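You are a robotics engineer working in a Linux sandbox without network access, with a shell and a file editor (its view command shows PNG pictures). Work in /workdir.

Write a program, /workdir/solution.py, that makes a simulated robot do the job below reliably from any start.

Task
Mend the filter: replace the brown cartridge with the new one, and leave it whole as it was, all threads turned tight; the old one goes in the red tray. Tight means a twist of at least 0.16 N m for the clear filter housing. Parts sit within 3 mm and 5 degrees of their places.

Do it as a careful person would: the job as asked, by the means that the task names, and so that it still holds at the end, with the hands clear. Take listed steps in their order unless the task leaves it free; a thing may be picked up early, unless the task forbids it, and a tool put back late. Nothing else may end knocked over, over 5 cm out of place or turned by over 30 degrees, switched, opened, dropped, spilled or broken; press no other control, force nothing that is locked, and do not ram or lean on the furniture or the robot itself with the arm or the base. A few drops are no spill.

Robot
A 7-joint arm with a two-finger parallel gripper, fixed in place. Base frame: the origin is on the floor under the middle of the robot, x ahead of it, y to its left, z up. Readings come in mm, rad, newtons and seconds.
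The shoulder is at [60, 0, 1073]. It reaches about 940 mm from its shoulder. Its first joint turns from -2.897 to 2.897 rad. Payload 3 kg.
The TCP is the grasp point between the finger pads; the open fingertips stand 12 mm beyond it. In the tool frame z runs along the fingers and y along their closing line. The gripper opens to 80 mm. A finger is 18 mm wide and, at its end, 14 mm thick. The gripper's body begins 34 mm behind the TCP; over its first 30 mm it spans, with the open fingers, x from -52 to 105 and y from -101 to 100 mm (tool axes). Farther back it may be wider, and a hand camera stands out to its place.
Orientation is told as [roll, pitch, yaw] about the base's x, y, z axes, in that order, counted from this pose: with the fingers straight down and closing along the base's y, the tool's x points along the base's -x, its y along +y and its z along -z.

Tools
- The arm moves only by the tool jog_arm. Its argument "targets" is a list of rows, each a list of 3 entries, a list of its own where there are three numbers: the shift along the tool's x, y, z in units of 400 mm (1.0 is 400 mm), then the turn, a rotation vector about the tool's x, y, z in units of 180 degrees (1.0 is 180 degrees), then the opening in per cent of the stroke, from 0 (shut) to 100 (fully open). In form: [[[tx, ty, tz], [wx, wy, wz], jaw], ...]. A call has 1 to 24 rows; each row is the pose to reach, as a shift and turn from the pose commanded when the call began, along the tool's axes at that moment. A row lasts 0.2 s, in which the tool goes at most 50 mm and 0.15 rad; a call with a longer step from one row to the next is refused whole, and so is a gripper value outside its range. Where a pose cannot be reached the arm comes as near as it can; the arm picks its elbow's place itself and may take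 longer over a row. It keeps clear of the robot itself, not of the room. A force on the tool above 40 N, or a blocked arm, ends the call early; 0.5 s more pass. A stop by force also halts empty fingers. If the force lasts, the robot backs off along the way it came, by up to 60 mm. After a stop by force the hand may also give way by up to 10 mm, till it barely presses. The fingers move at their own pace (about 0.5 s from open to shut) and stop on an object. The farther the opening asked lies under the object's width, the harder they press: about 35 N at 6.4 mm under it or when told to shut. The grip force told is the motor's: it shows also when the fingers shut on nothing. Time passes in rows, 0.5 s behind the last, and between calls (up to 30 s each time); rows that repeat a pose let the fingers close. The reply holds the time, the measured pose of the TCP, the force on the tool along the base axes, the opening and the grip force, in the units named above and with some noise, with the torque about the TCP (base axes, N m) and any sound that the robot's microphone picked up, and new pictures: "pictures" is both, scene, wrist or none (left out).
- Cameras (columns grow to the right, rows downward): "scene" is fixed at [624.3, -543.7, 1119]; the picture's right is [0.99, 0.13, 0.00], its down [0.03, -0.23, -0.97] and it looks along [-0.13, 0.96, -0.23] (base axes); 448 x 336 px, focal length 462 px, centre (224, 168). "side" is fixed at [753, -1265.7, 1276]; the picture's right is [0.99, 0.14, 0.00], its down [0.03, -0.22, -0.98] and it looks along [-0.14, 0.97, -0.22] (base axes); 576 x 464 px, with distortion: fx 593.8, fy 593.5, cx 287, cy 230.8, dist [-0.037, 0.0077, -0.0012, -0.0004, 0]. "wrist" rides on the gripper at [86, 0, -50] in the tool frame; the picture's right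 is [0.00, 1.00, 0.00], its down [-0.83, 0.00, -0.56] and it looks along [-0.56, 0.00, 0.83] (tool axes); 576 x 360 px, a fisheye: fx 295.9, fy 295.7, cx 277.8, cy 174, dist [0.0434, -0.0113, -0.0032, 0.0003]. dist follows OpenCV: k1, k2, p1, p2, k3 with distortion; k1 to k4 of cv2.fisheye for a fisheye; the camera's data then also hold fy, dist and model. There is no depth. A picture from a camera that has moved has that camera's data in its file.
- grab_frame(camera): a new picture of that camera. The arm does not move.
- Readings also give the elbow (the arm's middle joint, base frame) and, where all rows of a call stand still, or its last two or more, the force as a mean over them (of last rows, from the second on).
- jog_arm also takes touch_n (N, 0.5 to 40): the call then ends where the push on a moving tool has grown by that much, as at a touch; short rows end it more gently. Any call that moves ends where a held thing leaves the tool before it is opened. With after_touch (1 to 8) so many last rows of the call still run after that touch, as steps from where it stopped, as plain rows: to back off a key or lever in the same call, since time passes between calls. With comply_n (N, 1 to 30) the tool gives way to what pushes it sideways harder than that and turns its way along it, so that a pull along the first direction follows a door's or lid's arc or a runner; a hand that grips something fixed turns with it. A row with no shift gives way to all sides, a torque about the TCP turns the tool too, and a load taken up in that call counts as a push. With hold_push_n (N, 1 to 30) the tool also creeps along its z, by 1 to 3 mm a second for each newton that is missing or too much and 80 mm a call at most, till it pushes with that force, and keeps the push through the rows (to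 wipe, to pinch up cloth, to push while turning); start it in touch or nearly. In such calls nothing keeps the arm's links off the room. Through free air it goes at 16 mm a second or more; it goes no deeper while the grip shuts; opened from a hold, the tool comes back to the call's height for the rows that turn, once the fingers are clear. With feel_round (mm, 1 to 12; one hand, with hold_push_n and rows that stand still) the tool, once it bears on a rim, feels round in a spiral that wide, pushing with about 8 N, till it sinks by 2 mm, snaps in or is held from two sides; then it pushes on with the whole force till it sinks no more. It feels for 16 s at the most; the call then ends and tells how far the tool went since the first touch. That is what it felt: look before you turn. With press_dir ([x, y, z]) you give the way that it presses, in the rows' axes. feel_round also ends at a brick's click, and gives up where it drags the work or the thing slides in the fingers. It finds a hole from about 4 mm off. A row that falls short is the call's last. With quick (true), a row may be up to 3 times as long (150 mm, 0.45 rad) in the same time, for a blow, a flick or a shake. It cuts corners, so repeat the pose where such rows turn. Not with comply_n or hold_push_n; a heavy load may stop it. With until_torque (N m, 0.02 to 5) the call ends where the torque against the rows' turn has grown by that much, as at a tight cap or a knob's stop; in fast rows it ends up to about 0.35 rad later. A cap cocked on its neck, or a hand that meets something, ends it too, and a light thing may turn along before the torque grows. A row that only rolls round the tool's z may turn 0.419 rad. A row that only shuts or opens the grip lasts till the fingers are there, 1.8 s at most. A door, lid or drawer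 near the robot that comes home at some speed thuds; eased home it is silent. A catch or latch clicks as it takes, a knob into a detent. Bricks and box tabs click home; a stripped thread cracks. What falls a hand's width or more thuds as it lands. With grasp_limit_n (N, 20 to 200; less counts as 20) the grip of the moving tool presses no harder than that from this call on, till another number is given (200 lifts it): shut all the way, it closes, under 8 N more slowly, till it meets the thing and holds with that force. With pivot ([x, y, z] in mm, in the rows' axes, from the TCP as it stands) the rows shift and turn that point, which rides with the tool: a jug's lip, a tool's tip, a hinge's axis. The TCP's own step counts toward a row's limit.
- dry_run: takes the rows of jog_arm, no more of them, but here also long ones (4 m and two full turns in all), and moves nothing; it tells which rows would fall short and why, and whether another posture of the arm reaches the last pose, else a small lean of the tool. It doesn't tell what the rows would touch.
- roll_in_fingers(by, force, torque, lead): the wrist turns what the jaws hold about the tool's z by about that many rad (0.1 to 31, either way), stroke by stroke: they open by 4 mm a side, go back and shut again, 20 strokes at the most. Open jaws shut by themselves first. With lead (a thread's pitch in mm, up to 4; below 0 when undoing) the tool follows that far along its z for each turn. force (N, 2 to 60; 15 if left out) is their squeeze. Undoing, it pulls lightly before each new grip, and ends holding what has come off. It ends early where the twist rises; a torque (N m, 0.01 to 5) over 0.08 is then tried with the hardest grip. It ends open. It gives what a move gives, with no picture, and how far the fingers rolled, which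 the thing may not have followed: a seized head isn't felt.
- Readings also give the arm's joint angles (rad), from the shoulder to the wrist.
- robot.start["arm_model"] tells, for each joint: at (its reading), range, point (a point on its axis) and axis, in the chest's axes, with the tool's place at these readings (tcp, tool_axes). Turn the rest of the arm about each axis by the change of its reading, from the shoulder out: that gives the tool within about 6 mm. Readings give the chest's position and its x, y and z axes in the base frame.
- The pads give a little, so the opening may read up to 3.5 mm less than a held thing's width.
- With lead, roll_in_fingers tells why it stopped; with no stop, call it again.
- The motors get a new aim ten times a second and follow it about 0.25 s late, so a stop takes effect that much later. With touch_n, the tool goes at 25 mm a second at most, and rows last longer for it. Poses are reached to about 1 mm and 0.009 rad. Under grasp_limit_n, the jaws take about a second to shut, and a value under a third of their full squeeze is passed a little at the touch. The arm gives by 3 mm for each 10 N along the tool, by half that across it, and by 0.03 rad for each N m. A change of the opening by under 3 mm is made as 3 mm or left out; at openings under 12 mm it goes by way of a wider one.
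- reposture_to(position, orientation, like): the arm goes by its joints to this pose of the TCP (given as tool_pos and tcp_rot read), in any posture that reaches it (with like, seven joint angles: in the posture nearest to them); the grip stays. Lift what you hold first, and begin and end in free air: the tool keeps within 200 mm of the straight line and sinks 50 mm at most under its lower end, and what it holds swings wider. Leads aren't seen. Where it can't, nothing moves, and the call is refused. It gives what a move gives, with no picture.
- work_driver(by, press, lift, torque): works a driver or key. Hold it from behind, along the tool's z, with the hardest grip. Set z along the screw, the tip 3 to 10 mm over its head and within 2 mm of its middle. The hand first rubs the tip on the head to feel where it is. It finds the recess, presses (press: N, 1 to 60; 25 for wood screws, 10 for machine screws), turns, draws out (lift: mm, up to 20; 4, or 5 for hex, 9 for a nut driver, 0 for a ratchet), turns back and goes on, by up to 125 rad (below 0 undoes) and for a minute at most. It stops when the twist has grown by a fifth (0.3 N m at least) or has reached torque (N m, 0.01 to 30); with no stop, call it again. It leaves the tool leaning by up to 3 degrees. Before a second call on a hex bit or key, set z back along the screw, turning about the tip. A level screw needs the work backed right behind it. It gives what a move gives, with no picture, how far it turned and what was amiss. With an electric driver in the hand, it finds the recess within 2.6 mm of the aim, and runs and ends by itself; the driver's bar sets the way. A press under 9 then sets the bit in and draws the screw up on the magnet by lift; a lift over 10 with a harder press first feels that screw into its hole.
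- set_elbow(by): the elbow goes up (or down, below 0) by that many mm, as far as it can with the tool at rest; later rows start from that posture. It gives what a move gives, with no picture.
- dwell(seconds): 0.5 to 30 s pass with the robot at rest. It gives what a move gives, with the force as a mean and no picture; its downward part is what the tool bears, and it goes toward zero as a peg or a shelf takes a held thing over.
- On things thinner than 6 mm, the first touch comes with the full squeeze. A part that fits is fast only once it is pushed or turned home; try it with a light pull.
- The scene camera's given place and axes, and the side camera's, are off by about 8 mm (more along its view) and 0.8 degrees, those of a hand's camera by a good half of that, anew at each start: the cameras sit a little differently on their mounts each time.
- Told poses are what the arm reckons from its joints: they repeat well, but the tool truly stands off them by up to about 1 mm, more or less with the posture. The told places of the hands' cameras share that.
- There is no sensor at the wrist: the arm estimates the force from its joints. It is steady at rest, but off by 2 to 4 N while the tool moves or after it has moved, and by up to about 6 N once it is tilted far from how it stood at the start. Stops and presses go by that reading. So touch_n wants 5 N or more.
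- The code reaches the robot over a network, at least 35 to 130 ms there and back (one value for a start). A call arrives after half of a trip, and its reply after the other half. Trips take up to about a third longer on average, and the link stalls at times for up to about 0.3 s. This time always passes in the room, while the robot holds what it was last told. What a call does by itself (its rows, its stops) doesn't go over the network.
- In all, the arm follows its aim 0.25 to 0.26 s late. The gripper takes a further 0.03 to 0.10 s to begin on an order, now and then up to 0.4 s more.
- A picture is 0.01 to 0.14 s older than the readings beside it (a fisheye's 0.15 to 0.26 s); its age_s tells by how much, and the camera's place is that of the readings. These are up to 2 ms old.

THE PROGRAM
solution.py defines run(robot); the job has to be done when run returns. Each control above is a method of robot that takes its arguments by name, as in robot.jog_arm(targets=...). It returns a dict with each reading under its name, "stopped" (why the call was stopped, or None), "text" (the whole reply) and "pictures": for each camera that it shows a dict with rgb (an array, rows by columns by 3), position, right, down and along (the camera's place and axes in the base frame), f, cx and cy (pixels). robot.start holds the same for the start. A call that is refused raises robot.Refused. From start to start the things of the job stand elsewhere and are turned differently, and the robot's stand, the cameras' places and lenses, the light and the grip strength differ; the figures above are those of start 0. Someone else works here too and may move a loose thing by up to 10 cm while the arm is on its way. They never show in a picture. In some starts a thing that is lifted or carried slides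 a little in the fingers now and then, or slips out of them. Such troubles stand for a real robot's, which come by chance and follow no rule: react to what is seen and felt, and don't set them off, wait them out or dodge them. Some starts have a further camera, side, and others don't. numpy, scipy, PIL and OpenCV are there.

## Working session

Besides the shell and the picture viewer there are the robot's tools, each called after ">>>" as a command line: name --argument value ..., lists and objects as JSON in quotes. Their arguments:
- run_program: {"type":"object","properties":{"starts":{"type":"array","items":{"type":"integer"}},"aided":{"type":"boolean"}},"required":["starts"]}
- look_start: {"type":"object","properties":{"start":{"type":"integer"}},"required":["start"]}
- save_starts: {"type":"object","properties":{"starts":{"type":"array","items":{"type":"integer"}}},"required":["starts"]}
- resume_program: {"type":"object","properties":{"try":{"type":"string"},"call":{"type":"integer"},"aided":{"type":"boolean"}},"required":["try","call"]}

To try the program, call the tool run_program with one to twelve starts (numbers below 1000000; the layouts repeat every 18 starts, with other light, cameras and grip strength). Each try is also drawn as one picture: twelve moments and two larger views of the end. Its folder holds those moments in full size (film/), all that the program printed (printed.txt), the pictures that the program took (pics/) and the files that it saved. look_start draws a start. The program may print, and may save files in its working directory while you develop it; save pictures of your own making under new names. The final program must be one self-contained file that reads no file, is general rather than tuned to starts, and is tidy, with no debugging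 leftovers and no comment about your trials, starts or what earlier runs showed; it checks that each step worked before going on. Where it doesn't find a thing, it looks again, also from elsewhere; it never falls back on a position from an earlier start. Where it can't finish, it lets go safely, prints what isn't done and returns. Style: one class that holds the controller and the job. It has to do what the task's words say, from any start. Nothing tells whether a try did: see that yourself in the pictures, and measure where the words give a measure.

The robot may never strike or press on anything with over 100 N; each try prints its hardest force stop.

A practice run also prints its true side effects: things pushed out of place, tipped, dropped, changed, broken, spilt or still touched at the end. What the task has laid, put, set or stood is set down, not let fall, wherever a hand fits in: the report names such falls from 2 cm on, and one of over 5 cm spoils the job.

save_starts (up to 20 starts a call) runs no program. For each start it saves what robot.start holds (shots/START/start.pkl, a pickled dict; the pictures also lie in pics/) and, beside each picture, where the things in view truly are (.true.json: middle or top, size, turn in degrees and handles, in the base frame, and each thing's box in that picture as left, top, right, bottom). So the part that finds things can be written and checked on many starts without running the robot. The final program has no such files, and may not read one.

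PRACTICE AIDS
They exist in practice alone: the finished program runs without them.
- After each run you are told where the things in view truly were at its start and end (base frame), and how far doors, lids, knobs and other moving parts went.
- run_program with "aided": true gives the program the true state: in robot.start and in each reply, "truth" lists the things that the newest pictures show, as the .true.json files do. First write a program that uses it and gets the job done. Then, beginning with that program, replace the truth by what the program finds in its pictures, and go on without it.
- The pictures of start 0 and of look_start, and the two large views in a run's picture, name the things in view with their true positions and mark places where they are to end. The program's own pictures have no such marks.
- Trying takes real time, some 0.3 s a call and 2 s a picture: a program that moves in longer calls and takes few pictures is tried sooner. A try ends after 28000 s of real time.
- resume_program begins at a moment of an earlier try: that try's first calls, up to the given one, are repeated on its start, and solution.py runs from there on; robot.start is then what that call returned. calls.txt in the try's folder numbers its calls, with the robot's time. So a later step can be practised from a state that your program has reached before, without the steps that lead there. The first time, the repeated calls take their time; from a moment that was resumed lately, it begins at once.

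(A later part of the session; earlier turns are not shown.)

```bash
cd /workdir; cat src/c_find.py; cat src/d_plan.py
```

```text
# ---------------------------------------------------------------- searching

def grid(centre, radius, step):
    """A level square grid of points."""
    steps = np.arange(-radius, radius + 1, step)
    return centre + np.stack(np.broadcast_arrays(steps[None], steps[:, None], 0.0), -1)


def beyond(plate, points):
    """How far points lie outside the rim of a level flat thing; below 0 inside."""
    offset = points - plate.base
    return np.maximum(abs(offset @ plate.axis) - plate.shape.length / 2,
                      abs(offset @ np.cross(UP, plate.axis)) - plate.shape.width / 2)


def colours_at(views, points, *colours, doubt=0.01):
    """How well the points show each of the colours, on average over the views that hold them."""
    total, count = 0.0, doubt
    for view in views:
        pixels = project(view, points)
        seen = sample(view.usable, pixels)
        total = total + seen * np.array([sample(view.colours[colour], pixels) for colour in colours])
        count = count + seen
    return total / count


def locate_mat(views, centre, radius, heights):
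    """The place that looks most like the mat: a blue patch of its size with some red on it and bare table around."""
    step, best, stencils = 20, thing("mat", centre), []
    for axis in flat(np.arange(0, np.pi, np.pi / 24)):
        outside = beyond(thing("mat", np.zeros(3), axis), grid(0.0, 360, step))
        masks = ramp(-outside, -10, 10), ramp(outside, -10, 10) * (outside < 50)
        stencils.append((axis, *(np.float32(mask / mask.sum()) for mask in masks)))
    for height in heights:
        points = grid(np.array([*centre[:2], height]), radius, step)
        blue, red, wood = np.float32(colours_at(views, points, "blue", "red", "wood", doubt=0.3))
        for axis, inside, around in stencils:
            blue_share, red_share = cv2.filter2D(blue, -1, inside), np.minimum(cv2.filter2D(red, -1, inside), 0.15)
            scores = (blue_share + red_share) * cv2.filter2D(wood, -1, around) * (0.25 + 5 * red_share)
            if scores.max() > best.score:
                best = thing("mat", points.reshape(-1, 3)[scores.argmax()], axis, scores.max())
    return best


def cast_of(view, mat):
    """The camera's colour cast, from the colours of the mat and of the table around it."""
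    points = grid(mat.base, 340, 12)
    pixels, outside = project(view, points), beyond(mat, points)
    tones, seen = sample(view.tones, pixels)[..., 1:], sample(view.usable, pixels) > 0.99
    inside, around = tones[seen & (outside < -10)], tones[seen & (outside > 10) & (outside < 60)]
    return (np.median(inside[inside[:, 0] < np.median(inside[:, 0])], 0) + np.median(around, 0)) / 2 - (0.07, 0.04)


def table_edges(views, mat):
    """The sides of the table top around the mat, as rows (outward normal, offset)."""
    points = grid(mat.base - MAT_THICKNESS * UP, 600, 10)
    bare = np.uint8(colours_at(views, points, "wood", "blue").sum(0) > 0.7)
    _, labels = cv2.connectedComponents(cv2.morphologyEx(bare, cv2.MORPH_OPEN, np.ones((4, 4))))
    around_mat = np.unique(labels[beyond(mat, points) < 40])
    return ConvexHull(points[np.isin(labels, around_mat[around_mat > 0])][:, :2]).equations


def spout_of(views, foot):
    """Points along the spout, from the foot's base: where the views show neither table nor mat nor tray."""
    spouts = SPOUT @ Rotation.from_rotvec(np.arange(0, 2 * np.pi, 0.02)[:, None] * UP).as_matrix()
    background = [colours_at(views, foot.base + spouts[:, 5:] * (scale, scale, 1) - 3 * UP, "wood", "blue", "red").sum(0)
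                  for scale in (0.85, 1.0, 1.15)]
    return spouts[(np.minimum(background[0], background[2]) - background[1]).mean(1).argmax()]


def search(name, spots, views, blockers=()):
    """The likest pose of a thing that rests on one of the spots, standing or lying."""
    shape = SHAPES[name]
    if isinstance(shape, Plate):
        gap, colour = shape.width / 12, shape.colour
        ways = [(shape.height + np.sin(shape.lean) * shape.width / 2, axis) for axis in flat(np.arange(36) * np.pi / 18)]
    else:
        gap, colour = 7.0, shape[1].colour if name in (NEW, OLD) else "clear"
        ways = [(half_length(shape), UP)]
        if name in SEAT:
            ways += [(shape[0].radius, axis) for axis in flat(np.arange(14) * np.pi / 14)]
    middles = np.concatenate([spots + height * UP for height, _ in ways])
    axes = np.repeat([axis for _, axis in ways], len(spots), 0)
    likely = colours_at(views, middles, colour)[0] > 0.3
    for blocker in blockers:
        likely &= distance_to(blocker, middles) > 10
    middles, axes = middles[likely], axes[likely]
    bases, scores = middles - half_length(shape) * axes, np.zeros(len(middles))
    for start in range(0, len(bases), 2000):
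        rows = slice(start, start + 2000)
        scores[rows] = likeness(shape, bases[rows], axes[rows], views, gap, blockers, 2)
    found = [thing(name, spots[0])]
    while len(found) < 8 and scores.any():
        best = scores.argmax()
        item = thing(name, bases[best], axes[best])
        found.append(climb(item, freedom_of(item, gap * 0.7), views, gap * np.array([1, 0.8, 0.6, 0.5, 0.43]), blockers))
        scores[(np.linalg.norm(middles - middles[best], axis=1) < 4 * gap) & (abs(axes @ axes[best]) > 0.8)] = 0
    return max(found, key=lambda item: item.score)


def shows_opening(item, face, view):
    """Whether the end face of a round thing, with its middle at `face`, is the open one."""
    ring = ring_about(item.axis, 16)
    if item.name == HOUSING:
        return colours_at([view], face + 9 * ring, "wood", "blue", "red").sum(0).mean() > 0.4
    middle, around = (sample(view.tones[..., 0], project(view, face + radius * ring)) for radius in (4, 15))
    return np.percentile(middle, 25) < np.median(around) - 0.35


# ---------------------------------------------------------------- the hand among the things

def rotation_of(poses):
    """The tool's axes, as columns."""
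    ahead, tilt = flat(poses[..., 3]), poses[..., 4:]
    y, z = np.cross(UP, ahead), np.sin(tilt) * ahead - np.cos(tilt) * UP
    return np.stack([np.cross(y, z), y, z], -1)


def poses_of(positions, headings, tilts):
    headings, tilts = np.broadcast_arrays(headings, tilts)
    return np.concatenate([np.broadcast_to(positions, (*tilts.shape, 3)), headings[..., None], tilts[..., None]], -1)


def wrapped(angle):
    return (angle + np.pi) % (2 * np.pi) - np.pi


def bearing(points):
    return np.arctan2(points[..., 1] - SHOULDER[1], points[..., 0] - SHOULDER[0])


def wrist_of(poses):
    """Where the arm's wrist has to be."""
    along, towards = rotation_of(poses)[..., 2], SHOULDER - poses[..., :3]
    return poses[..., :3] - 207 * along + 88 * unit(towards - dot(towards, along)[..., None] * along)


def strain(poses):
    """How awkward poses are for the arm; infinite where it can't take them."""
    wrist = wrist_of(poses)
    stretch, twist = np.linalg.norm(wrist - SHOULDER, axis=-1), poses[..., 3] - bearing(wrist)
    inward = np.maximum(-poses[..., 4] * np.cos(twist), 0)
    possible = (stretch < 703) & (twist > HEADINGS[0]) & (twist < HEADINGS[1]) & (abs(poses[..., 4]) < 1.05)
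    return np.where(possible, 1.5 * ramp(stretch, 680, 703) + abs(poses[..., 4]) + 2 * inward + 0.05 * abs(twist), np.inf)


def path(start, goal, step):
    """Poses from just after `start` up to `goal`, no farther apart than one row may go."""
    change = goal - start
    count = int(max(np.linalg.norm(change[:3]) / step, np.linalg.norm(change[3:]) / 0.13)) + 1
    return np.linspace(start, goal, count + 1)[1:]


def in_tool(item, position, rotation):
    return thing(item.name, (item.base - position) @ rotation, item.axis @ rotation, item.score)


def in_room(held, position, rotation):
    return thing(held.name, position + rotation @ held.base, rotation @ held.axis, held.score)


def headings_for(item):
    """The headings at which the fingers close across a round thing."""
    if stands(item):
        return bearing(item.base) + np.arange(HEADINGS[0] + 0.1, HEADINGS[1], 0.25)
    return heading_of(item.axis) + np.pi * np.arange(-2, 3)


def grip_on(item, headings, tilts):
    """Poses that take a round thing as near to its middle as the gripper's body allows."""
    poses, half, radius = poses_of(item.base, headings, tilts), half_length(item.shape), item.shape[0].radius
    along = rotation_of(poses)[..., 2]
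    slant = along @ item.axis
    depth = np.minimum((30 - radius * np.sqrt(np.maximum(1 - slant ** 2, 0))) / (abs(slant) + 1e-6), half)
    depth = np.where(abs(slant) > 0.6, np.minimum(depth, GRIP_DEPTH[item.name]), depth)
    poses[..., :3] = middle_of(item) - (np.sign(slant) * (half - depth))[..., None] * item.axis
    if not stands(item):
        poses[..., 2] += 3
    return poses


def placings(held, goal, headings):
    """Poses that bring a held thing to the base and axis of `goal`."""
    tilts = wrapped(np.arctan2(goal.axis[2], flat(headings) @ goal.axis) - np.arctan2(-held.axis[2], -held.axis[0]))
    poses = poses_of(goal.base, headings, tilts)
    poses[..., :3] -= rotation_of(poses) @ held.base
    return poses


def surface_of(item):
    """Points on a thing, close enough together that the hand can't pass between them."""
    if isinstance(item.shape, Plate):
        plate = item.shape
        across = np.cos(plate.lean) * np.cross(UP, item.axis) + np.sin(plate.lean) * UP
        steps = np.linspace(-0.5, 0.5, 13)
        return np.array([item.base + a * plate.length * item.axis + b * plate.width * across
                         for a in steps for b in steps if plate.lean or max(abs(a), abs(b)) == 0.5])
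    return np.concatenate([item.base + height * item.axis + piece.radius * ring_about(item.axis, piece.radius // 2.5 + 2)
                           for piece in item.shape
                           for height in np.linspace(piece.high, piece.low, int((piece.high - piece.low) / 22 + 1.7))])


def hand_boxes(opening):
    """Boxes (low corner, high corner) that hold the half of the hand with y above 0, in the tool's axes."""
    pad = opening / 2
    return np.array([[[-9, pad, -11], [9, pad + 16, 12]], [[-10, pad, -34], [10, pad + 36, -11]],
                     [[-52, 0, -75], [105, 101, -34]], [[-60, 0, -260], [70, 101, -75]]])
```

```bash
cd /workdir; wc src/*; sed -n 1,420p src/e_robot.py
```

```text
   73   568  3716 src/a_head.py
  360  2287 18034 src/b_vision.py
  109   727  5817 src/c_find.py
  100   566  4479 src/d_plan.py
  654  3623 33431 src/e_robot.py
 1296  7771 65477 total


# ---------------------------------------------------------------- the robot and its job

class Setback(Exception):
    """A step did not work out. The job goes on from whatever a new look shows."""


class FilterMender:
    def __init__(self, robot):
        self.robot, self.reading = robot, robot.start
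        self.aim = self.measured()  # the best guess at the commanded position and rotation
        self.opening = 80.0
        self.cast, self.mount = (0.0, 0.0), np.zeros(6)
        self.things, self.edges, self.spout = {}, None, None
        self.held = None  # in the tool's axes
        self.ends_unknown = set()
        self.engaged = THREAD  # how far the housing is screwed on
        self.calibrated = self.unsure = self.tight = False
        self.setbacks = 0  # since the last part was handled as meant
        self.chance = np.random.default_rng(0)

    # ------------------------------------------------------------ moving

    def measured(self):
        rotation = Rotation.from_euler("xyz", self.reading["tcp_rot"]).as_matrix() @ np.diag([-1.0, 1.0, -1.0])
        return np.array(self.reading["tool_pos"], float), rotation

    def pose(self):
        position, rotation = self.aim
        rough = bearing(position) - self.reading["joint angles"][6]
        heading = rough + wrapped(heading_of(rotation[:, 1]) - np.pi / 2 - rough)
        return np.array([*position, heading, np.arctan2(rotation[:, 2] @ flat(heading), -rotation[2, 2])])

    def jog(self, shifts, turns, **options):
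        """Runs rows given in mm and rad along the tool's axes. Returns whether the robot stopped them."""
        rows = [[(shift / 400).tolist(), (turn / np.pi).tolist(), self.opening / 0.8] for shift, turn in zip(shifts, turns)]
        self.reading = self.robot.jog_arm(targets=rows, **options)
        stopped = self.reading["stopped"]
        (position, rotation), (aimed_position, aimed_rotation) = self.measured(), self.aim
        lag = aimed_position + aimed_rotation @ shifts[-1] - position
        twist = (Rotation.from_matrix(rotation.T @ aimed_rotation) * Rotation.from_rotvec(turns[-1])).as_rotvec()
        self.aim = position, rotation
        if self.held and self.reading["grip_width"] < 2 * self.held.shape[0].radius - 10:
            name, self.held = self.held.name, None
            self.things.pop(name)
            raise Setback(f"the {name} slipped out of the fingers")
        if stopped and not options:
            raise Setback(stopped)
        if stopped or "hold_push_n" in options:
            return True
        if np.linalg.norm(lag) > 12 or np.linalg.norm(twist) > 0.1:
            raise Setback("the arm fell short of a pose")
        self.aim = (position + 0.6 * np.clip(lag, -1, 1),
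                    rotation @ Rotation.from_rotvec(0.6 * np.clip(twist, -0.008, 0.008)).as_matrix())
        return False

    def stay(self, rows, **options):
        self.jog(np.zeros((rows, 3)), np.zeros((rows, 3)), **options)

    def set_opening(self, opening):
        self.opening = opening
        self.stay(3)

    def move(self, *goals, step=45.0, **options):
        """Goes straight from goal to goal. Returns whether a touch ended it."""
        poses, start = [], self.pose()
        for goal in goals:
            if abs(goal - start).max() > 1e-6:
                poses += [*path(start, goal, step), goal]
            start = goal
        for first in range(0, len(poses), 22):
            rows, (position, rotation) = np.array(poses[first:first + 22]), self.aim
            turns = Rotation.from_matrix(rotation.T @ rotation_of(rows)).as_rotvec()
            if self.jog((rows[:, :3] - position) @ rotation, turns, **options):
                return True
        return False

    def travel(self, goal):
        """Goes up, across and down to a pose; with a load, no higher than the things on the way call for."""
        start = self.pose()
        way = np.vstack([start, path(start, goal, 12)])
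        way[:, 2] = min(start[2], goal[2]) if self.held else max(min(start[2], goal[2]), self.level() + 195)
        for _ in range(40):
            low = self.clearance(way, self.opening, self.held) < 15
            if not low.any():
                break
            way[low, 2] += 8
        way[[0, -1], 2] = np.maximum(way[[0, -1], 2], [start[2], goal[2]])
        heights = np.minimum(np.maximum.accumulate(way[:, 2]), np.maximum.accumulate(way[::-1, 2])[::-1])
        corners = [(0, heights[0])]
        for i in np.flatnonzero(np.diff(heights)):
            at = i + (heights[i + 1] < heights[i])
            corners += [(at, heights[i]), (at, heights[i + 1])]
        corners.append((-1, heights[-1]))
        self.move(*[way[i] + (height - way[i, 2]) * RISE for i, height in corners], goal)

    def turn(self, angle, step, **options):
        """Rolls the hand along the housing's thread, tightening above 0. Returns how far it got."""
        before = self.pose()[3]
        angles = np.append(np.linspace(0, angle, int(abs(angle) / step) + 2)[1:], angle)[:, None]
        self.jog(LEAD * angles * UP, angles * UP, **options)
        turned = before - self.pose()[3]
        self.engaged += turned
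        self.centre_foot()
        return turned

    def centre_foot(self):
        """Shut jaws centre the hand on the cap: corrects the foot's place along their line."""
        position, rotation = self.measured()
        line, foot = rotation[:, 1] * (1, 1, 0), self.things["foot"]
        foot.base += line * (line @ (position - foot.base))

    # ------------------------------------------------------------ the room

    def level(self):
        return self.things["mat"].base[2]

    def ground(self, points):
        """The height of what a thing would rest on."""
        heights = self.level() - MAT_THICKNESS * (beyond(self.things["mat"], points) > 0)
        if "tray" in self.things:
            tray = self.things["tray"]
            heights = np.where(beyond(tray, points) < 0, tray.base[2] - TRAY_DEPTH, heights)
        if "foot" in self.things:
            foot = self.things["foot"].base
            on_foot = np.linalg.norm((points - foot)[..., :2], axis=-1) < FOOT_TOP.radius
            heights = np.where(on_foot, foot[2] + FOOT_TOP.high, heights)
        return heights

    def margin(self, points):
        """How far points lie inside the table's edge."""
        return -(points[..., :2] @ self.edges[:, :2].T + self.edges[:, 2]).max(-1)

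    def spots(self, centre, radius, step):
        points = grid(centre, radius, step).reshape(-1, 3)
        points[:, 2] = self.ground(points)
        return points[self.margin(points) > 0]

    def others(self, name):
        """The things that stand about, besides the one named and the one held."""
        skipped = (name, "mat", self.held and self.held.name)
        return [item for item in self.things.values() if item.name not in skipped]

    def obstacles(self, name=None):
        points = [surface_of(item) for item in self.others(name)]
        if "foot" in self.things and self.spout is not None:
            points.append(self.things["foot"].base + self.spout + 3 * UP)
        return np.concatenate(points) if points else np.array([SHOULDER])

    def clearance(self, poses, opening, held=None, target=None):
        """For each pose, how far the hand and what it holds stay from the ground and from all things but `target`."""
        rotations = rotation_of(poses)
        local = (self.obstacles(target) - poses[:, None, :3]) @ rotations
        gaps = []
        if held:
            middles, slants = poses[:, 2] + rotations[:, 2] @ middle_of(held), abs(rotations[:, 2] @ held.axis)
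            sag = half_length(held.shape) * slants + held.shape[0].radius * np.sqrt(np.maximum(1 - slants ** 2, 0))
            gaps += [distance_to(held, local).min(1), middles - sag - self.level()]
        local[..., 1] = abs(local[..., 1])
        for low, high in hand_boxes(opening):
            gaps.append(np.linalg.norm(np.maximum(np.maximum(low - local, local - high), 0), axis=-1).min(1))
            corners = np.array([[x, y, high[2]] for x in (low[0], high[0]) for y in (-high[1], high[1])])
            corners = poses[:, None, :3] + corners @ rotations.transpose(0, 2, 1)
            gaps.append(2 * (corners[..., 2] - self.ground(corners)).min(1))
        return np.min(gaps, 0)

    def cost(self, poses, name):
        """How ill poses serve to take or leave the thing named; infinite where they won't do. After setbacks, chance
        has a say, so that the same try isn't made over and over."""
        costs = np.maximum(strain(poses), strain(poses + 80 * RISE))
        possible = np.isfinite(costs)
        if possible.any():
            gaps = self.clearance(poses[possible], OPENING[name], target=name)
            costs[possible] += np.where(gaps > 3, 2 * ramp(gaps, 28, 3), np.inf)
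        return costs + max(self.setbacks - 1, 0) * self.chance.random(len(poses))

    def seat(self, name):
        """A part as it sits on the foot."""
        undone = (THREAD - np.clip(self.engaged, 0, THREAD)) * LEAD if name == HOUSING else 0.0
        return thing(name, self.things["foot"].base + (SEAT[name] + undone) * UP)

    def seated(self, name):
        if name not in self.things or "foot" not in self.things:
            return False
        item = self.things[name]
        return item.axis[2] > 0.99 and np.linalg.norm(item.base - self.seat(name).base) < 6

    def binned(self):
        if OLD not in self.things or "tray" not in self.things:
            return False
        old, tray = self.things[OLD], self.things["tray"]
        ends = np.array([old.base, 2 * middle_of(old) - old.base])
        return beyond(tray, ends).max() < 0 and ends[:, 2].min() < tray.base[2] + 5

    # ------------------------------------------------------------ looking

    def view(self, picture):
        view = view_of(picture, self.cast, self.mount)
        mask_hand(view, *self.measured(), self.reading["grip_width"])
        return view

    def look(self):
        self.stay(1)
        return self.view(self.robot.grab_frame(camera="wrist")["pictures"]["wrist"])

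    def viewpoint(self, target, distance, heading, lean):
        """The pose that comes nearest to seeing a point from `distance`, leaning from straight down towards `heading`."""
        twists = HEADINGS[0] + 0.1, HEADINGS[1] - 0.1
        twist = np.clip(wrapped(heading - bearing(target) - np.mean(twists)) + np.mean(twists), *twists)
        pose = poses_of(target, bearing(target) + twist, lean - 0.42)
        pose[:3] -= distance * (np.sin(lean) * flat(pose[3]) - np.cos(lean) * UP) + rotation_of(pose) @ CAMERA
        for _ in range(60):
            if np.linalg.norm(wrist_of(pose) - SHOULDER) > 685:
                pose[:3] -= 15 * flat(bearing(pose))
            elif self.clearance(pose[None], self.opening)[0] < 30:
                pose[2] += 15
        pose[3] = bearing(pose) + np.clip(pose[3] - bearing(pose), *twists)
        return pose

    def look_from(self, pose):
        self.travel(pose)
        return self.look()

    def survey(self, shift=0.0, distance=480.0):
        """Three views of the table from high up, aimed `shift` along the mat from its middle."""
        mat = self.things["mat"]
        ahead = np.cross(UP, mat.axis)
        ahead *= np.sign(ahead @ (mat.base - SHOULDER))
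        targets = {side: mat.base + (shift + 75 * side) * np.cross(UP, ahead) - 30 * ahead for side in (-1, 0, 1)}
        return [self.look_from(self.viewpoint(target, distance, heading_of(ahead) - side / 2, 0.35))
                for side, target in targets.items()]

    def blockers(self, name):
        """What may hide the thing named."""
        items = self.others(name) + ([in_room(self.held, *self.measured())] if self.held else [])
        return [item for item in items if not isinstance(item.shape, Plate)]

    def note(self, item, views, least):
        """Notes the exact pose of a thing if its likeness is high enough. Returns whether it is."""
        if item.score > least:
            (self.things[item.name],), _ = fit([item], [freedom_of(item, 2.0, 0.02)], views, self.blockers(item.name))
        return item.score > least

    def confirm(self, name, views, least=SEEN_AGAIN):
        """Whether the views show a thing where it is expected."""
        item = self.things[name]
        return self.note(track(item, freedom_of(item, 2.5), views, self.blockers(name)), views, least)

    def locate(self, name, views):
        """Searches the whole table for a thing. Returns whether it is there."""
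        blockers, step = self.blockers(name), 10 if name in SEAT else SHAPES[name].width / 13
        found = [search(name, self.spots(self.things["mat"].base, 620, step), views, blockers)]
        if name in SEAT and not (name == NEW and self.seated(OLD) or name == OLD and self.seated(NEW)):
            found.append(track(self.seat(name), freedom_of(self.seat(name), 1.0), views, blockers))
        seen = self.note(max(found, key=lambda item: item.score), views, SEEN)
        if seen and name in (NEW, HOUSING) and not self.seated(name):
            self.ends_unknown.add(name)
        return seen

    def tell_ends(self, name):
        """Looks at one end of a thing, to learn which way round it is."""
        item, options = self.things[name], []
        for sign in (np.sign(item.axis[2]),) if stands(item) else (-1, 1):
            face = middle_of(item) + sign * half_length(item.shape) * item.axis
            heading = bearing(face) if stands(item) else heading_of(-sign * item.axis)
            for swing in (0.0, -0.5, 0.5):
                pose = self.viewpoint(face, 230, heading + swing, 0.6 if stands(item) else 0.9)
                eye = pose[:3] + rotation_of(pose) @ CAMERA
                hides = any(hidden(face[None], eye, other.shape, other.base, other.axis)[0] for other in self.blockers(name))
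                options.append((strain(pose) + 5 * hides - 4 * sign * unit(eye - face) @ item.axis, sign, pose))
        _, sign, pose = min(options, key=lambda option: option[0])
        view = self.look_from(pose)
        if not self.confirm(name, [view]):
            raise Setback(f"the {name} is not where it was")
        item = self.things[name]
        reach = half_length(item.shape) * item.axis
        if shows_opening(item, middle_of(item) + sign * reach, view) == (sign > 0):
            self.things[name] = thing(name, middle_of(item) + reach, -item.axis)
        self.ends_unknown.discard(name)

    def measure_held(self, view):
        """Measures how the held thing lies in the fingers."""
        position, rotation = self.measured()
        item, (x, y, z) = in_room(self.held, position, rotation), rotation.T
        lever = middle_of(item) - position
        freedom = np.array([[*(2.5 * x), 0, 0, 0], [*(0.5 * y), 0, 0, 0], [*(4 * z), 0, 0, 0],
                            0.04 * np.append(np.cross(y, lever), np.cross(y, item.axis)),
                            0.006 * np.append(np.cross(x, lever), np.cross(x, item.axis))])
        item = track(item, freedom, [view])
        if item.score > SEEN:
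            (item,), _ = fit([item], [freedom], [view])
            self.held = in_tool(item, position, rotation)

    def follow_foot(self, views):
        """Finds the foot again, and takes the parts that sit on it along."""
        if self.confirm("foot", views, SEEN):
            return
        riders, old = [name for name in SEAT if self.seated(name)], self.things.pop("foot")
        top = search("foot's top", self.spots(old.base, 200, 10), views)
        self.things["foot"] = thing("foot", top.base) if top.score > SEEN_AGAIN else old
        self.things.update({name: self.seat(name) for name in riders})
        self.confirm("foot", views)
        self.spout = spout_of(views, self.things["foot"])

    def find_missing(self, views):
        """Searches for the things whose places are not known, if need be from other sides as well."""
        for shift in (None, 220.0, -220.0):
            missing = [name for name in ("tray", HOUSING, NEW, OLD) if name not in self.things]
            if missing and shift:
                views = self.survey(shift, 420.0)
            for name in missing:
                self.locate(name, views)

    def review(self):
        """Looks over the whole table and finds every thing anew."""
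        self.set_opening(min(self.reading["grip_width"] + 24, 80.0))
        self.move(self.pose() + max(self.level() + 215 - self.pose()[2], 0) * RISE)
        self.opening = 80.0
        views = self.survey(30.0 * (self.setbacks % 3))
        self.follow_foot(views)
        for name in ("tray", HOUSING, NEW, OLD):
            covered = name in (NEW, OLD) and self.seated(name) and self.seated(HOUSING)
            if name in self.things and not covered and not self.confirm(name, views, SEEN):
                del self.things[name]
        self.find_missing(views)
        self.unsure = False

    def first_views(self):
        """The pictures of the start or, if they have led nowhere, a look around."""
        if not self.setbacks:
            return [self.view(picture) if name == "wrist" else view_of(picture)
                    for name, picture in self.robot.start["pictures"].items()]
        views, self.opening = [], 80.0
        self.move(self.pose() + (SHOULDER[2] + 80 - self.pose()[2]) * RISE)
        for heading in np.linspace(-1.2, 1.2, 5) + self.chance.uniform(-0.3, 0.3):
            self.move(poses_of(SHOULDER + 430 * flat(heading) + 80 * UP, heading, 0.3))
            views.append(self.look())
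        return views

    def get_bearings(self):
        """Finds the mat and the things, and measures the table's height and the wrist camera's mount."""
        self.things = {"mat": locate_mat(self.first_views(), SHOULDER, 1100, np.arange(500, 1000, 25))}
        if not self.things["mat"].score:
            raise Setback("the mat is not to be seen")
        views = self.survey()
        mat = locate_mat(views, self.things["mat"].base, 600, self.level() + np.arange(-140, 141, 14))
        self.cast = cast_of(views[1], mat)
        for view in views:
            view.colours = colour_maps(view.tones, self.cast)
        self.things["mat"] = mat = climb(mat, freedom_of(mat, 12, 10), views, (16, 12, 8, 6, 5))
        self.edges = table_edges(views, mat)
        self.locate("leaflet", views)
        closed = search("closed filter", self.spots(mat.base, 400, 10), views)
        if closed.score < SEEN:
            raise Setback("the filter is not to be seen")

        self.note_filter(closed)
        above = poses_of(closed.base + 225 * UP, bearing(closed.base), 0.0)
        views += [self.look_from(above + (0, 0, 0, twist, 0)) for twist in (-1.4, 2.8, 0.7)]
        closed = climb(closed, freedom_of(closed, 4, 5), views[3:], (10, 8, 6))
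        (closed,), self.mount = fit([closed], [freedom_of(closed, 8, 10)], views, mount=self.mount,
                                    reaches=(14, 12, 10, 8, 6, 4))
        mat.base[2] = closed.base[2] = self.feel_top(closed) - closed.shape[-1].high
        (closed, mat), self.mount = fit([closed, mat], [freedom_of(closed, 4, 0.01), freedom_of(mat, 8, 0.01)], views,
                                        mount=self.mount, reaches=(10, 8, 6, 4, 3, 2))
        self.things = {"mat": mat}
        self.note_filter(closed)
        self.spout = spout_of(views, self.things["foot"])
        self.locate("leaflet", views[:3])
        self.calibrated, self.unsure, self.setbacks = True, False, 0
        self.find_missing(views[:3])

    def note_filter(self, closed):
        self.things["foot"] = thing("foot", closed.base)
        self.things.update({name: self.seat(name) for name in (OLD, HOUSING)})

    def feel_top(self, item):
        """The height of a thing's top, by a light touch with the fingertips."""
        above = poses_of(item.base + (item.shape[-1].high + FINGER[0][0] + 25) * UP, self.pose()[3], 0.0)
        self.move(above)
        self.set_opening(20.0)
        if not self.move(above - 50 * RISE, step=2.5, touch_n=6):
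            raise Setback("the housing's top is not where it was seen")
        height = self.measured()[0][2] - FINGER[0][0]
        self.move(above)
        self.set_opening(80.0)
        return height

    # ------------------------------------------------------------ taking and leaving

    def free_places(self, name, axes, count=25):
        """The best places for a thing to rest with its axis along one of `axes`: near by, on even ground, well clear
        of the other things and of the table's edge. Each carries its drawback as `score`."""
        item, obstacles, places = self.things[name], self.obstacles(name), []
        half, radius = half_length(item.shape), item.shape[0].radius
        for spot in self.spots(self.things["mat"].base, 390, 26):
            for axis in axes:
                upright = abs(axis[2]) > 0.5
                place = thing(name, spot + (half if upright else radius) * UP - half * axis, axis)
                under = spot + ((radius if upright else half) + 4) * ring_about(UP, 8)
                room, margin = distance_to(place, obstacles).min(), self.margin(spot)
                if room > 25 and margin > 70 and spot[2] <= self.level() and np.all(self.ground(under) == spot[2]):
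                    place.score = (np.linalg.norm((spot - item.base)[:2]) / 150 + 4 * ramp(room, 110, 25) ** 2
                                   + ramp(margin, 200, 70))
                    places.append(place)
        return sorted(places, key=lambda place: place.score)[:count]

    def best_placing(self, held, goals, heading):
        """Cost, pose and goal of the best way to leave a held thing at one of the goals."""
        best = np.inf, None, None
        for goal in goals:
            if goal.score < best[0]:
                poses = placings(held, goal, headings_for(goal))
                costs = goal.score + self.cost(poses, held.name) + 0.1 * abs(poses[:, 3] - heading)
                if costs.min() < best[0]:
                    best = costs.min(), poses[costs.argmin()], goal
        return best

    def best_grip(self, name, goals):
```

```bash
cd /workdir; sed -n 421,900p src/e_robot.py; cat dev/hook.py dev/build.sh
```

```text
        """The best pose to take a thing in, so that it can be left at one of the goals; None if there is none."""
        item = self.things[name]
        tilts = np.array([0, 0.15, 0.3, 0.45, 0.6, 0.7, 0.8])
        grips = grip_on(item, headings_for(item)[:, None], np.append(tilts, -tilts[1:])).reshape(-1, 5)
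        costs, best, tried = self.cost(grips, name), (np.inf, None), set()
        for row in np.argsort(costs):
            held = in_tool(item, grips[row, :3], rotation_of(grips[row]))
            way = tuple(held.axis.round(1))
            if costs[row] < best[0] and way not in tried:
                tried.add(way)
                total = costs[row] + self.best_placing(held, goals, grips[row, 3])[0]
                best = (total, grips[row]) if total < best[0] else best
        return best[1]

    def approach(self, name, heading, tilt):
        """Brings the open fingers around a thing, looking on the way that it is still there."""
        self.opening = OPENING[name]
        item = self.things[name]
        self.travel(grip_on(item, heading, tilt) + 55 * RISE)
        for _ in range(2):
            if not self.confirm(name, [self.look()]) or np.linalg.norm(self.things[name].base - item.base) > 12:
                raise Setback(f"the {name} is not where it was")
            grip = grip_on(self.things[name], heading, tilt)
            if self.pose()[2] > grip[2] + 10:
                self.move(grip + 40 * RISE)
            if self.move(grip, step=5, touch_n=9) and self.pose()[2] > grip[2] + 5:
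                raise Setback(f"the hand met something on its way to the {name}")

    def close_on(self, name):
        self.set_opening(0.0)
        if abs(self.reading["grip_width"] - 2 * SHAPES[name][0].radius + 1) > 5:
            raise Setback(f"the fingers missed the {name}")
        self.held = in_tool(self.things[name], *self.measured())

    def let_go(self):
        self.things[self.held.name] = in_room(self.held, *self.measured())
        opening, self.held = OPENING[self.held.name], None
        self.set_opening(opening)

    def lower(self, goal):
        """Lowers the held thing till it bears on something. Returns how far above its goal it then is."""
        pose = self.pose()
        pose[2] -= in_room(self.held, *self.measured()).base[2] - goal.base[2]
        touched = self.pose()[2] > pose[2] + 10 and self.move(pose + 8 * RISE, step=4, touch_n=7)
        if not (touched or self.move(pose - 10 * RISE, step=1.5, touch_n=6)):
            raise Setback(f"nothing bears the {goal.name} where it should rest")
        return self.measured()[0][2] - pose[2]

    def carry(self, goals, support=None):
        """Brings the held thing to the best of the goals, sets it down there and checks how it stands. `support`
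        names the thing that the goals lie on, if that is loose."""
        name = self.held.name
        _, pose, goal = self.best_placing(self.held, goals, self.pose()[3])
        if pose is None:
            raise Setback(f"there is no way to set the {name} down")
        hover = (18 + PASSES_OVER.get((name, support), 0.0)) * RISE
        view = self.look_from(pose + hover)
        self.measure_held(view)
        if support:
            before = self.things[support].base
            if not self.confirm(support, [view]):
                raise Setback(f"the {support} is not where it was")
            goal = thing(name, goal.base + self.things[support].base - before, goal.axis)
        self.move(placings(self.held, goal, pose[3]) + hover)
        height = self.lower(goal)
        if support == "foot" and height > 10:
            self.stay(2, hold_push_n=8, feel_round=5, press_dir=(-self.aim[1][2]).tolist())
            height = self.lower(goal)
        if height > 10:
            raise Setback(f"the {name} does not go down into its place")
        self.let_go()
        self.things[name] = thing(name, goal.base, goal.axis)
        self.move(self.pose() + 55 * RISE, step=25)
        if not self.confirm(name, [self.look()]):
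            raise Setback(f"the {name} did not stay as it was set down")

    def bring(self, name, goals, support=None):
        """Takes a thing to one of the goals. Returns False if no single grip can do that."""
        grip = self.best_grip(name, goals)
        if grip is None:
            return False
        self.approach(name, *grip[3:])
        self.close_on(name)
        self.carry(goals, support)
        self.setbacks = 0
        return True

    def stand_up(self, name):
        """Stands a thing on its open end; where one grip can't, lays it down first so that the next can."""
        if self.bring(name, self.free_places(name, [UP])):
            return
        places = self.free_places(name, flat(bearing(self.things[name].base) + np.pi + np.array([-0.8, 0, 0.8])), 150)
        for place in places:
            headings = headings_for(place)
            place.score += self.cost(grip_on(place, headings, -0.7 * flat(headings) @ place.axis), name).min()
        if not self.bring(name, sorted(places, key=lambda place: place.score)[:25]):
            raise Setback(f"the {name} lies where the hand can't take it")

    def free_hand(self, nearby=True):
        """Sets the held thing down: at a free place nearby, or else right where it is."""
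        name = self.held.name
        self.things[name] = in_room(self.held, *self.measured())
        if nearby and not (name == HOUSING and self.seated(name)):
            self.carry(self.free_places(name, [UP, -UP, *flat(self.pose()[3] + np.array([0, np.pi]))], 100))
        else:
            pose = self.pose()
            self.move(pose - (pose[2] - self.level()) * RISE, step=3, touch_n=6)
            self.let_go()

    # ------------------------------------------------------------ the thread

    def grip_cap(self, twist):
        """Grips the cap of the housing on the foot, with the wrist at `twist`."""
        self.things[HOUSING] = self.seat(HOUSING)
        grip = grip_on(self.things[HOUSING], bearing(self.things["foot"].base) + twist, 0.0)
        if np.linalg.norm(grip[:3] - self.pose()[:3]) > 6:
            self.approach(HOUSING, *grip[3:])
        else:
            angles = np.linspace(0, self.pose()[3] - grip[3], 12)[1:, None]
            self.jog(0 * angles * UP, angles * UP)
        self.move(grip)
        self.close_on(HOUSING)
        self.centre_foot()

    def take_housing_off(self):
        places = self.free_places(HOUSING, [UP])
        for _ in range(12):
            self.grip_cap(-1.0)
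            if self.engaged > -0.5:
                self.turn(-min(STROKE, self.engaged + 1.0), 0.3)
            if self.engaged <= -0.5:
                grip = self.pose()
                if not self.move(grip + 8 * RISE, step=1, touch_n=7):
                    self.carry(places)
                    self.setbacks = 0
                    return
                self.move(grip)
                self.engaged = STROKE - 1
            self.let_go()
        raise Setback("the housing does not come off")

    def screw_housing_on(self):
        """Turns the housing in long strokes, then in small steps till the twist is up; checks that it is down."""
        self.engaged, twists, firm = max(self.engaged, 0.0), [0.0] * 8, False
        while not firm and self.engaged < THREAD + 2 * np.pi:
            self.grip_cap(3.0)
            free_run = min(STROKE, THREAD - 0.8 - self.engaged)
            turned = self.turn(free_run, 0.2, until_torque=0.4) if free_run > 0.1 else 0.0
            for _ in range(int((STROKE - turned) / 0.03) if turned < STROKE - 0.1 else 0):
                self.turn(0.03, 0.04)
                twists.append(self.reading["ft_torque"][2])
                firm = twists[-1] > HARD_STOP or np.mean(twists[-8:]) > SEAL_TWIST
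                if firm:
                    break
            self.let_go()
        self.move(self.pose() + 45 * RISE, step=25)
        closed = thing("closed filter", self.things["foot"].base)
        self.tight = firm and self.feel_top(closed) < closed.base[2] + closed.shape[-1].high + 2
        if not self.tight:
            self.engaged = min(self.engaged, THREAD)
            self.take_housing_off()
        self.unsure = True

    # ------------------------------------------------------------ the job

    def bin_old(self):
        tray, (half, radius) = self.things["tray"], (half_length(SHAPES[OLD]), SHAPES[OLD][0].radius)
        floor = tray.base - TRAY_DEPTH * UP
        goals = [thing(OLD, floor), thing(OLD, floor + 2 * half * UP, -UP)]
        goals += [thing(OLD, floor + radius * UP - half * axis, axis, 0.5)
                  for axis in flat(heading_of(tray.axis) + np.pi / 4 + np.arange(4) * np.pi / 2)]
        if not self.bring(OLD, goals, "tray"):
            self.stand_up(OLD)

    def fit_part(self, name):
        if self.things[name].axis[2] < 0.97 or not self.bring(name, [self.seat(name)], "foot"):
            self.stand_up(name)

    def next_step(self):
        """Does what comes next. Returns False when nothing more can be done."""
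        found = set(self.things)
        if self.held:
            self.free_hand(self.setbacks < 3)
        elif not self.calibrated:
            self.get_bearings()
        elif self.unsure:
            self.review()
        elif self.ends_unknown & found:
            self.tell_ends(min(self.ends_unknown & found))
        elif self.seated(OLD) and NEW in found and self.things[NEW].axis[2] < 0.97:
            self.stand_up(NEW)
        elif self.seated(HOUSING) and not self.seated(NEW):
            if not {NEW, "tray"} <= found:
                return False
            self.take_housing_off()
        elif {OLD, "tray"} <= found and not self.binned():
            self.bin_old()
        elif NEW in found and not self.seated(NEW) and not self.seated(OLD):
            self.fit_part(NEW)
        elif HOUSING in found and self.seated(NEW) and not self.seated(HOUSING):
            self.fit_part(HOUSING)
        elif self.seated(HOUSING) and not self.tight:
            self.screw_housing_on()
        else:
            return False
        return True

    def withdraw(self):
        """Lets go safely and takes the hand clear of the things."""
        try:
            if self.held:
                self.free_hand(nearby=False)
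            self.set_opening(80.0)
            self.move(self.pose() + max(SHOULDER[2] - self.pose()[2], 0) * RISE)
        except (Setback, self.robot.Refused) as setback:
            print(f"The hand could not be taken clear: {setback}.")

    def mend(self):
        for _ in range(80):
            try:
                if self.setbacks > 6 or not self.next_step():
                    break
            except (Setback, self.robot.Refused) as setback:
                print(f"Setback: {setback}.")
                self.setbacks, self.unsure = self.setbacks + 1, True
        self.withdraw()
        results = {"put the brown cartridge in the tray": self.binned(), "fit the new cartridge": self.seated(NEW),
                   "screw the housing on tight": self.tight and self.seated(HOUSING)}
        undone = [part for part, done in results.items() if not done]
        print(f"Not done: {'; '.join(undone)}." if undone else "The filter is mended.")


def run(robot):
    FilterMender(robot).mend()


# ======== dev logging
import pickle, time, traceback
np.set_printoptions(precision=2, suppress=True, linewidth=200)
LOG = []
LINES = []
def P(*a):
    LINES.append(' '.join(str(x) for x in a))
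class Spy:
    def __init__(s, robot):
        s.r = robot; s.start = robot.start; s.Refused = robot.Refused; s.n = 0; s.last = robot.start; s.truth = {}
    def __getattr__(s, k):
        f = getattr(s.r, k)
        def g(**kw):
            r = f(**kw); s.n += 1
            for t in r.get('truth', []):
                if 'centre' in t: s.truth[t['name']] = t
            if k == 'grab_frame':
                LOG.append(dict(pictures=r['pictures'], truth=r.get('truth', []), n=s.n, arm={q: s.last[q] for q in ('tool_pos', 'tcp_rot', 'grip_width')}, cast=s.m.cast, mount=s.m.mount.copy(), edges=s.m.edges, held=s.m.held and (s.m.held.name, s.m.held.base, s.m.held.axis), things={q: (i.base.copy(), i.axis.copy()) for q, i in s.m.things.items()}))
                P('  #%d pic %d' % (s.n, len(LOG) - 1))
            elif k == 'dry_run':
                P('  #%d dry' % s.n, {q: v for q, v in r.items() if q != 'truth'})
            else:
                s.last = r
                o = {q: v for q, v in kw.items() if q != 'targets'}
                P('  #%d t%.1f n%d' % (s.n, r['clock'], len(kw.get('targets', []))), o or '', r['tool_pos'], r['tcp_rot'], 'F', r['contact_force'], 'Tz', r['ft_torque'][2], 'w', r['grip_width'], 'q7 %.2f' % r['joint angles'][6], (r['stopped'] or '')[:(200 if 'feel_round' in kw else 60)], r.get('heard') or '')
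            return r
        return g
def desc(i):
    return '%s %s %s %.2f' % (i.name, middle_of(i), i.axis, i.score) if i else 'None'
_track = track
def track(item, *a, **k):
    r = _track(item, *a, **k); track.last = r; return r
class Dev(FilterMender):
    def tru(s, name):
        for k, t in s.robot.truth.items():
            if name.split()[0] in k and 'centre' in t: return 'true %s tilt %s yaw %s' % (t['centre'], t.get('tilt'), t.get('yaw'))
        return ''
    def note(s, item, views, least):
        ok = super().note(item, views, least)
        P('   note', ok, 'p%d' % (len(LOG) - 1), desc(s.things.get(item.name) if ok else item), s.tru(item.name)); return ok
    def measure_held(s, view):
        b = s.held; super().measure_held(view)
        P('   held', 'p%d' % (len(LOG) - 1), b.name, b.base, b.axis, '->', s.held.base, s.held.axis, '%.2f' % track.last.score, middle_of(in_room(s.held, *s.measured())), s.tru(b.name))
    def feel_top(s, item):
        h = super().feel_top(item); P('   top', h, 'seen', item.base[2] + 161); return h
    def lower(s, goal):
        h = super().lower(goal); P('   lowered %.1f' % h); return h
def _trace(k):
    def g(s, *a, **kw):
        P('>', k, *[round(x, 2) if isinstance(x, float) else x for x in a if isinstance(x, (str, float))], 'cpu %.0f' % time.process_time())
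        r = getattr(FilterMender, k)(s, *a, **kw)
        if k == 'get_bearings': P('   mount', s.mount[:3], np.degrees(s.mount[3:]), 'foot', s.things['foot'].base, s.tru('housing'))
        if k == 'tell_ends': P('   ends', desc(s.things[a[0]]), s.tru(a[0]))
        return r
    setattr(Dev, k, g)
for _k in ('get_bearings', 'stand_up', 'take_housing_off', 'bin_old', 'fit_part', 'screw_housing_on', 'review', 'approach', 'carry', 'tell_ends', 'free_hand', 'locate'):
    _trace(_k)
_print = print
def print(*a):
    P('!!', *a); _print(*a)
def run(robot):
    spy = Spy(robot); m = Dev(spy); spy.m = m
    try:
        m.mend()
    except Exception:
        P(traceback.format_exc()); _print(traceback.format_exc()[-700:])
    open('trace.txt', 'w').write('\n'.join(LINES) + '\n')
    pickle.dump(LOG, open('log.pkl', 'wb'))
    _print('END t=%.0f calls=%d pics=%d cpu=%.0f' % (spy.last['clock'], spy.n, len(LOG), time.process_time()))
#!/bin/sh
cd /workdir
cat src/a_head.py src/b_vision.py src/c_find.py src/d_plan.py src/e_robot.py > solution.py
[ "$1" = final ] || cat dev/hook.py >> solution.py
python3 -c "import ast;ast.parse(open('/workdir/solution.py').read())"
```

```bash
cd /workdir; ls runs | tail -20; grep -v "^  #" runs/020_start3/trace.txt | cut -c1-230 | head -120
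```

```text
017_start13
017_start14
017_start2
017_start3
017_start4
017_start5
017_start6
017_start7
017_start8
017_start9
018_start1
018_start6
019_start1
019_start6
020_start0
020_start13
020_start2
020_start3
020_start4
020_start9
> get_bearings cpu 0
> locate leaflet cpu 3
   note True p2 leaflet [846.49 699.6  853.03] [ 0.73 -0.69  0.  ] 0.94 
   top 899.6 seen 902.1070538085407
> locate leaflet cpu 6
   note True p5 leaflet [841.35 691.   862.93] [ 0.73 -0.69  0.  ] 1.00 true [834.0, 692.0, 863.0] tilt 0 yaw -43.0
> locate tray cpu 6
   note True p5 tray [755.99 295.25 768.57] [0.71 0.71 0.  ] 1.00 true [757.0, 297.0, 753.0] tilt 0 yaw -45.0
> locate new cartridge cpu 7
   note True p5 new cartridge [503.48 513.43 790.04] [0. 0. 1.] 0.85 true [504.0, 514.0, 789.0] tilt 0 yaw 59.0
   mount [ -2.97   0.33 -15.39] [ 0.44  0.39 -0.07] foot [611.07 434.27 738.6 ] true [612.0, 435.0, 830.0] tilt 0 yaw -45.0
> tell_ends new cartridge cpu 10
   note True p6 new cartridge [503.52 514.06 789.86] [0. 0. 1.] 0.87 true [504.0, 514.0, 789.0] tilt 0 yaw 59.0
   ends new cartridge [503.52 514.06 789.86] [0. 0. 1.] 0.87 true [504.0, 514.0, 789.0] tilt 0 yaw 59.0
> take_housing_off cpu 10
> approach housing -0.33 0.0 cpu 10
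   note True p7 housing [611.22 434.75 830.13] [0. 0. 1.] 0.90 true [612.0, 435.0, 830.0] tilt 0 yaw -45.0
   note True p8 housing [610.94 434.84 830.41] [0. 0. 1.] 0.94 true [612.0, 435.0, 830.0] tilt 0 yaw -45.0
> carry cpu 11
   held p9 housing [  0.72   0.29 126.26] [ 0.  0. -1.] -> [ -0.76   1.23 125.01] [ 0.01 -0.01 -1.  ] 0.82 [380.91 644.57 819.28] true [381.0, 645.0, 818.0] tilt 0 yaw 4.0
   lowered 1.2
   note True p10 housing [381.24 646.82 799.97] [0. 0. 1.] 0.79 true [382.0, 647.0, 799.0] tilt 0 yaw 4.0
> bin_old cpu 11
> approach brown cartridge 0.67 0.0 cpu 11
   note True p11 brown cartridge [608.65 432.71 824.07] [0. 0. 1.] 0.94 true [611.0, 435.0, 823.0] tilt 0 yaw -45.0
   note True p12 brown cartridge [609.54 433.7  823.77] [0. 0. 1.] 0.99 true [611.0, 435.0, 823.0] tilt 0 yaw -45.0
> carry tray cpu 11
   held p13 brown cartridge [ 0.18  0.1  82.33] [-0. -0. -1.] -> [-1.    0.17 80.13] [ 0.02 -0.   -1.  ] 0.88 [756.14 295.61 839.87] true [758.0, 297.0, 837.0] tilt 0 yaw -46.0
   note True p13 tray [754.84 295.5  768.57] [0.71 0.71 0.  ] 1.00 true [756.0, 297.0, 753.0] tilt 0 yaw -45.0
   lowered 2.2
   note True p14 brown cartridge [756.18 296.76 793.87] [0. 0. 1.] 0.93 true [756.0, 296.0, 793.0] tilt 0 yaw -45.0
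> fit_part new cartridge cpu 11
> approach new cartridge 0.86 0.0 cpu 11
   note True p15 new cartridge [504.05 514.78 789.97] [0. 0. 1.] 0.93 true [504.0, 514.0, 789.0] tilt 0 yaw 59.0
   note True p16 new cartridge [504.76 515.35 789.96] [0. 0. 1.] 0.94 true [504.0, 514.0, 789.0] tilt 0 yaw 59.0
> carry foot cpu 11
   held p17 new cartridge [-0.28 -0.28 82.94] [-0.  0. -1.] -> [ 3.57 -0.88 85.88] [-0.    0.01 -1.  ] 0.82 [609.29 431.55 859.21] true [610.0, 432.0, 857.0] tilt 1 yaw 63.0
   note True p17 foot [611.03 435.03 765.59] [0. 0. 1.] 0.97 true [623.0, 429.0, 771.0] tilt 0 yaw -45.0
   lowered 1.8
   note True p18 new cartridge [610.93 435.56 824.  ] [0. 0. 1.] 0.83 true [611.0, 435.0, 823.0] tilt 0 yaw 64.0
> fit_part housing cpu 12
> approach housing 1.11 0.0 cpu 12
   note True p19 housing [381.43 646.92 800.01] [0. 0. 1.] 0.91 true [382.0, 647.0, 799.0] tilt 0 yaw 4.0
   note True p20 housing [380.86 646.73 800.13] [0. 0. 1.] 0.93 true [382.0, 647.0, 799.0] tilt 0 yaw 4.0
> carry foot cpu 12
!! Setback: stopped in row 7: the held thing left the tool; the commanded pose is now the measured one.
> free_hand cpu 12
> carry cpu 12
!! Setback: the housing slipped out of the fingers.
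> review cpu 12
   note True p23 foot [611.03 434.   765.59] [0. 0. 1.] 0.98 true [623.0, 429.0, 771.0] tilt 0 yaw -45.0
   note True p23 tray [755.76 295.44 768.51] [0.7  0.71 0.  ] 0.98 true [756.0, 297.0, 753.0] tilt 0 yaw -45.0
   note True p23 new cartridge [610.78 434.65 824.07] [0. 0. 1.] 0.72 true [611.0, 435.0, 823.0] tilt 0 yaw 64.0
   note True p23 brown cartridge [757.16 295.15 793.96] [0. 0. 1.] 0.81 true [756.0, 296.0, 793.0] tilt 0 yaw -45.0
> locate housing cpu 13
   note True p23 housing [493.91 563.56 769.87] [-0.79  0.6  -0.07] 0.84 true [497.0, 564.0, 767.0] tilt 90 yaw 56.0
> tell_ends housing cpu 20
   note True p24 housing [497.05 562.48 770.47] [-0.82  0.57 -0.03] 0.88 true [497.0, 564.0, 767.0] tilt 90 yaw 56.0
   ends housing [497.05 562.48 770.47] [ 0.82 -0.57  0.03] 0.00 true [497.0, 564.0, 767.0] tilt 90 yaw 56.0
> fit_part housing cpu 22
> stand_up housing cpu 22
> approach housing -0.61 0.0 cpu 22
   note True p25 housing [497.95 562.87 766.39] [ 0.82 -0.57 -0.  ] 0.95 true [497.0, 564.0, 767.0] tilt 90 yaw 56.0
   note True p26 housing [495.98 562.91 766.5 ] [ 0.81 -0.58 -0.06] 0.84 true [497.0, 564.0, 767.0] tilt 90 yaw 56.0
> carry cpu 23
   held p27 housing [17.25  0.74  2.74] [-1.   -0.01  0.05] -> [ 5.98  1.24 11.42] [-0.97 -0.01  0.24] 0.77 [475.43 566.29 764.25] true [486.0, 568.0, 786.0] tilt 87 yaw -82.0
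   lowered -4.2
   note True p28 housing [491.49 568.75 767.81] [-0.98 -0.22 -0.02] 0.78 true [495.0, 570.0, 767.0] tilt 90 yaw -77.0
> fit_part housing cpu 23
> stand_up housing cpu 23
> approach housing 3.36 -0.8 cpu 23
   note True p29 housing [493.07 569.41 768.95] [-0.98 -0.21 -0.02] 0.88 true [495.0, 570.0, 767.0] tilt 90 yaw -77.0
   note True p30 housing [493.48 570.47 766.7 ] [-0.98 -0.2  -0.  ] 0.84 true [495.0, 570.0, 767.0] tilt 90 yaw -77.0
> carry cpu 23
   held p31 housing [86.2   1.92 91.39] [-0.7  -0.02 -0.71] -> [ 73.28   3.25 100.11] [-0.61 -0.02 -0.79] 0.74 [507.35 599.37 828.2 ] true [512.0, 594.0, 825.0] tilt 1 yaw 158.0
   lowered 5.2
   note True p32 housing [521.25 580.17 807.63] [0. 0. 1.] 0.80 true [523.0, 581.0, 807.0] tilt 0 yaw 158.0
> fit_part housing cpu 24
> approach housing 0.9 0.0 cpu 24
   note True p33 housing [522.99 580.47 807.78] [0. 0. 1.] 0.85 true [523.0, 581.0, 807.0] tilt 0 yaw 158.0
   note True p34 housing [523.03 580.65 807.74] [0. 0. 1.] 0.93 true [523.0, 581.0, 807.0] tilt 0 yaw 158.0
> carry foot cpu 24
   held p35 housing [  0.32   0.35 125.96] [-0. -0. -1.] -> [ -3.58   2.84 124.69] [ 0.03 -0.02 -1.  ] 0.93 [610.82 435.5  964.46] true [611.0, 434.0, 963.0] tilt 0 yaw 158.0
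   note True p35 foot [610.73 434.1  765.41] [0. 0. 1.] 0.87 true [623.0, 429.0, 771.0] tilt 0 yaw -45.0
   lowered 5.0
   note True p36 housing [609.49 430.45 839.05] [0. 0. 1.] 0.83 true [611.0, 435.0, 829.0] tilt 0 yaw 155.0
> screw_housing_on cpu 24
> approach housing 3.67 0.0 cpu 24
   note True p37 housing [613.36 435.61 838.81] [0. 0. 1.] 0.72 true [611.0, 435.0, 829.0] tilt 0 yaw 155.0
   note True p38 housing [613.16 435.81 838.59] [0. 0. 1.] 0.81 true [611.0, 435.0, 829.0] tilt 0 yaw 155.0
> take_housing_off cpu 26
> approach housing -0.33 0.0 cpu 26
   note True p39 housing [611.51 433.74 829.88] [0. 0. 1.] 0.90 true [612.0, 434.0, 829.0] tilt 0 yaw -6.0
   note True p40 housing [611.33 433.6  830.  ] [0. 0. 1.] 0.95 true [612.0, 434.0, 829.0] tilt 0 yaw -6.0
> approach housing -0.33 0.0 cpu 26
   note True p41 housing [611.11 433.42 837.62] [0. 0. 1.] 0.91 true [611.0, 434.0, 839.0] tilt 0 yaw 52.0
   note True p42 housing [611.37 433.54 837.41] [0. 0. 1.] 0.93 true [611.0, 434.0, 839.0] tilt 0 yaw 52.0
> carry cpu 26
!! Setback: the housing slipped out of the fingers.
> review cpu 26
   note True p45 foot [612.28 432.11 765.23] [0. 0. 1.] 0.77 true [601.0, 440.0, 771.0] tilt 0 yaw 127.0
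   note True p45 tray [756.27 294.73 768.53] [0.71 0.71 0.  ] 0.98 true [757.0, 297.0, 753.0] tilt 0 yaw -45.0
   note False p45 new cartridge [601.64 433.2  824.07] [0. 0. 1.] 0.12 true [612.0, 433.0, 823.0] tilt 0 yaw -130.0
   note True p45 brown cartridge [757.33 294.57 794.01] [0. 0. 1.] 0.79 true [756.0, 296.0, 793.0] tilt 0 yaw -45.0
> locate housing cpu 27
   note True p45 housing [612.06 431.97 838.81] [0. 0. 1.] 0.87 true [612.0, 433.0, 839.0] tilt 0 yaw -169.0
> locate new cartridge cpu 33
   note False p45 new cartridge [615.4  438.61 823.84] [0. 0. 1.] 0.51 true [612.0, 433.0, 823.0] tilt 0 yaw -130.0
> locate new cartridge cpu 37
   note False p48 new cartridge [612.32 433.59 824.13] [0. 0. 1.] 0.51 true [612.0, 433.0, 823.0] tilt 0 yaw -130.0
> locate new cartridge cpu 41
   note False p51 new cartridge [611.66 432.19 823.96] [0. 0. 1.] 0.52 true [612.0, 433.0, 823.0] tilt 0 yaw -130.0
!! Not done: fit the new cartridge; screw the housing on tight.
```

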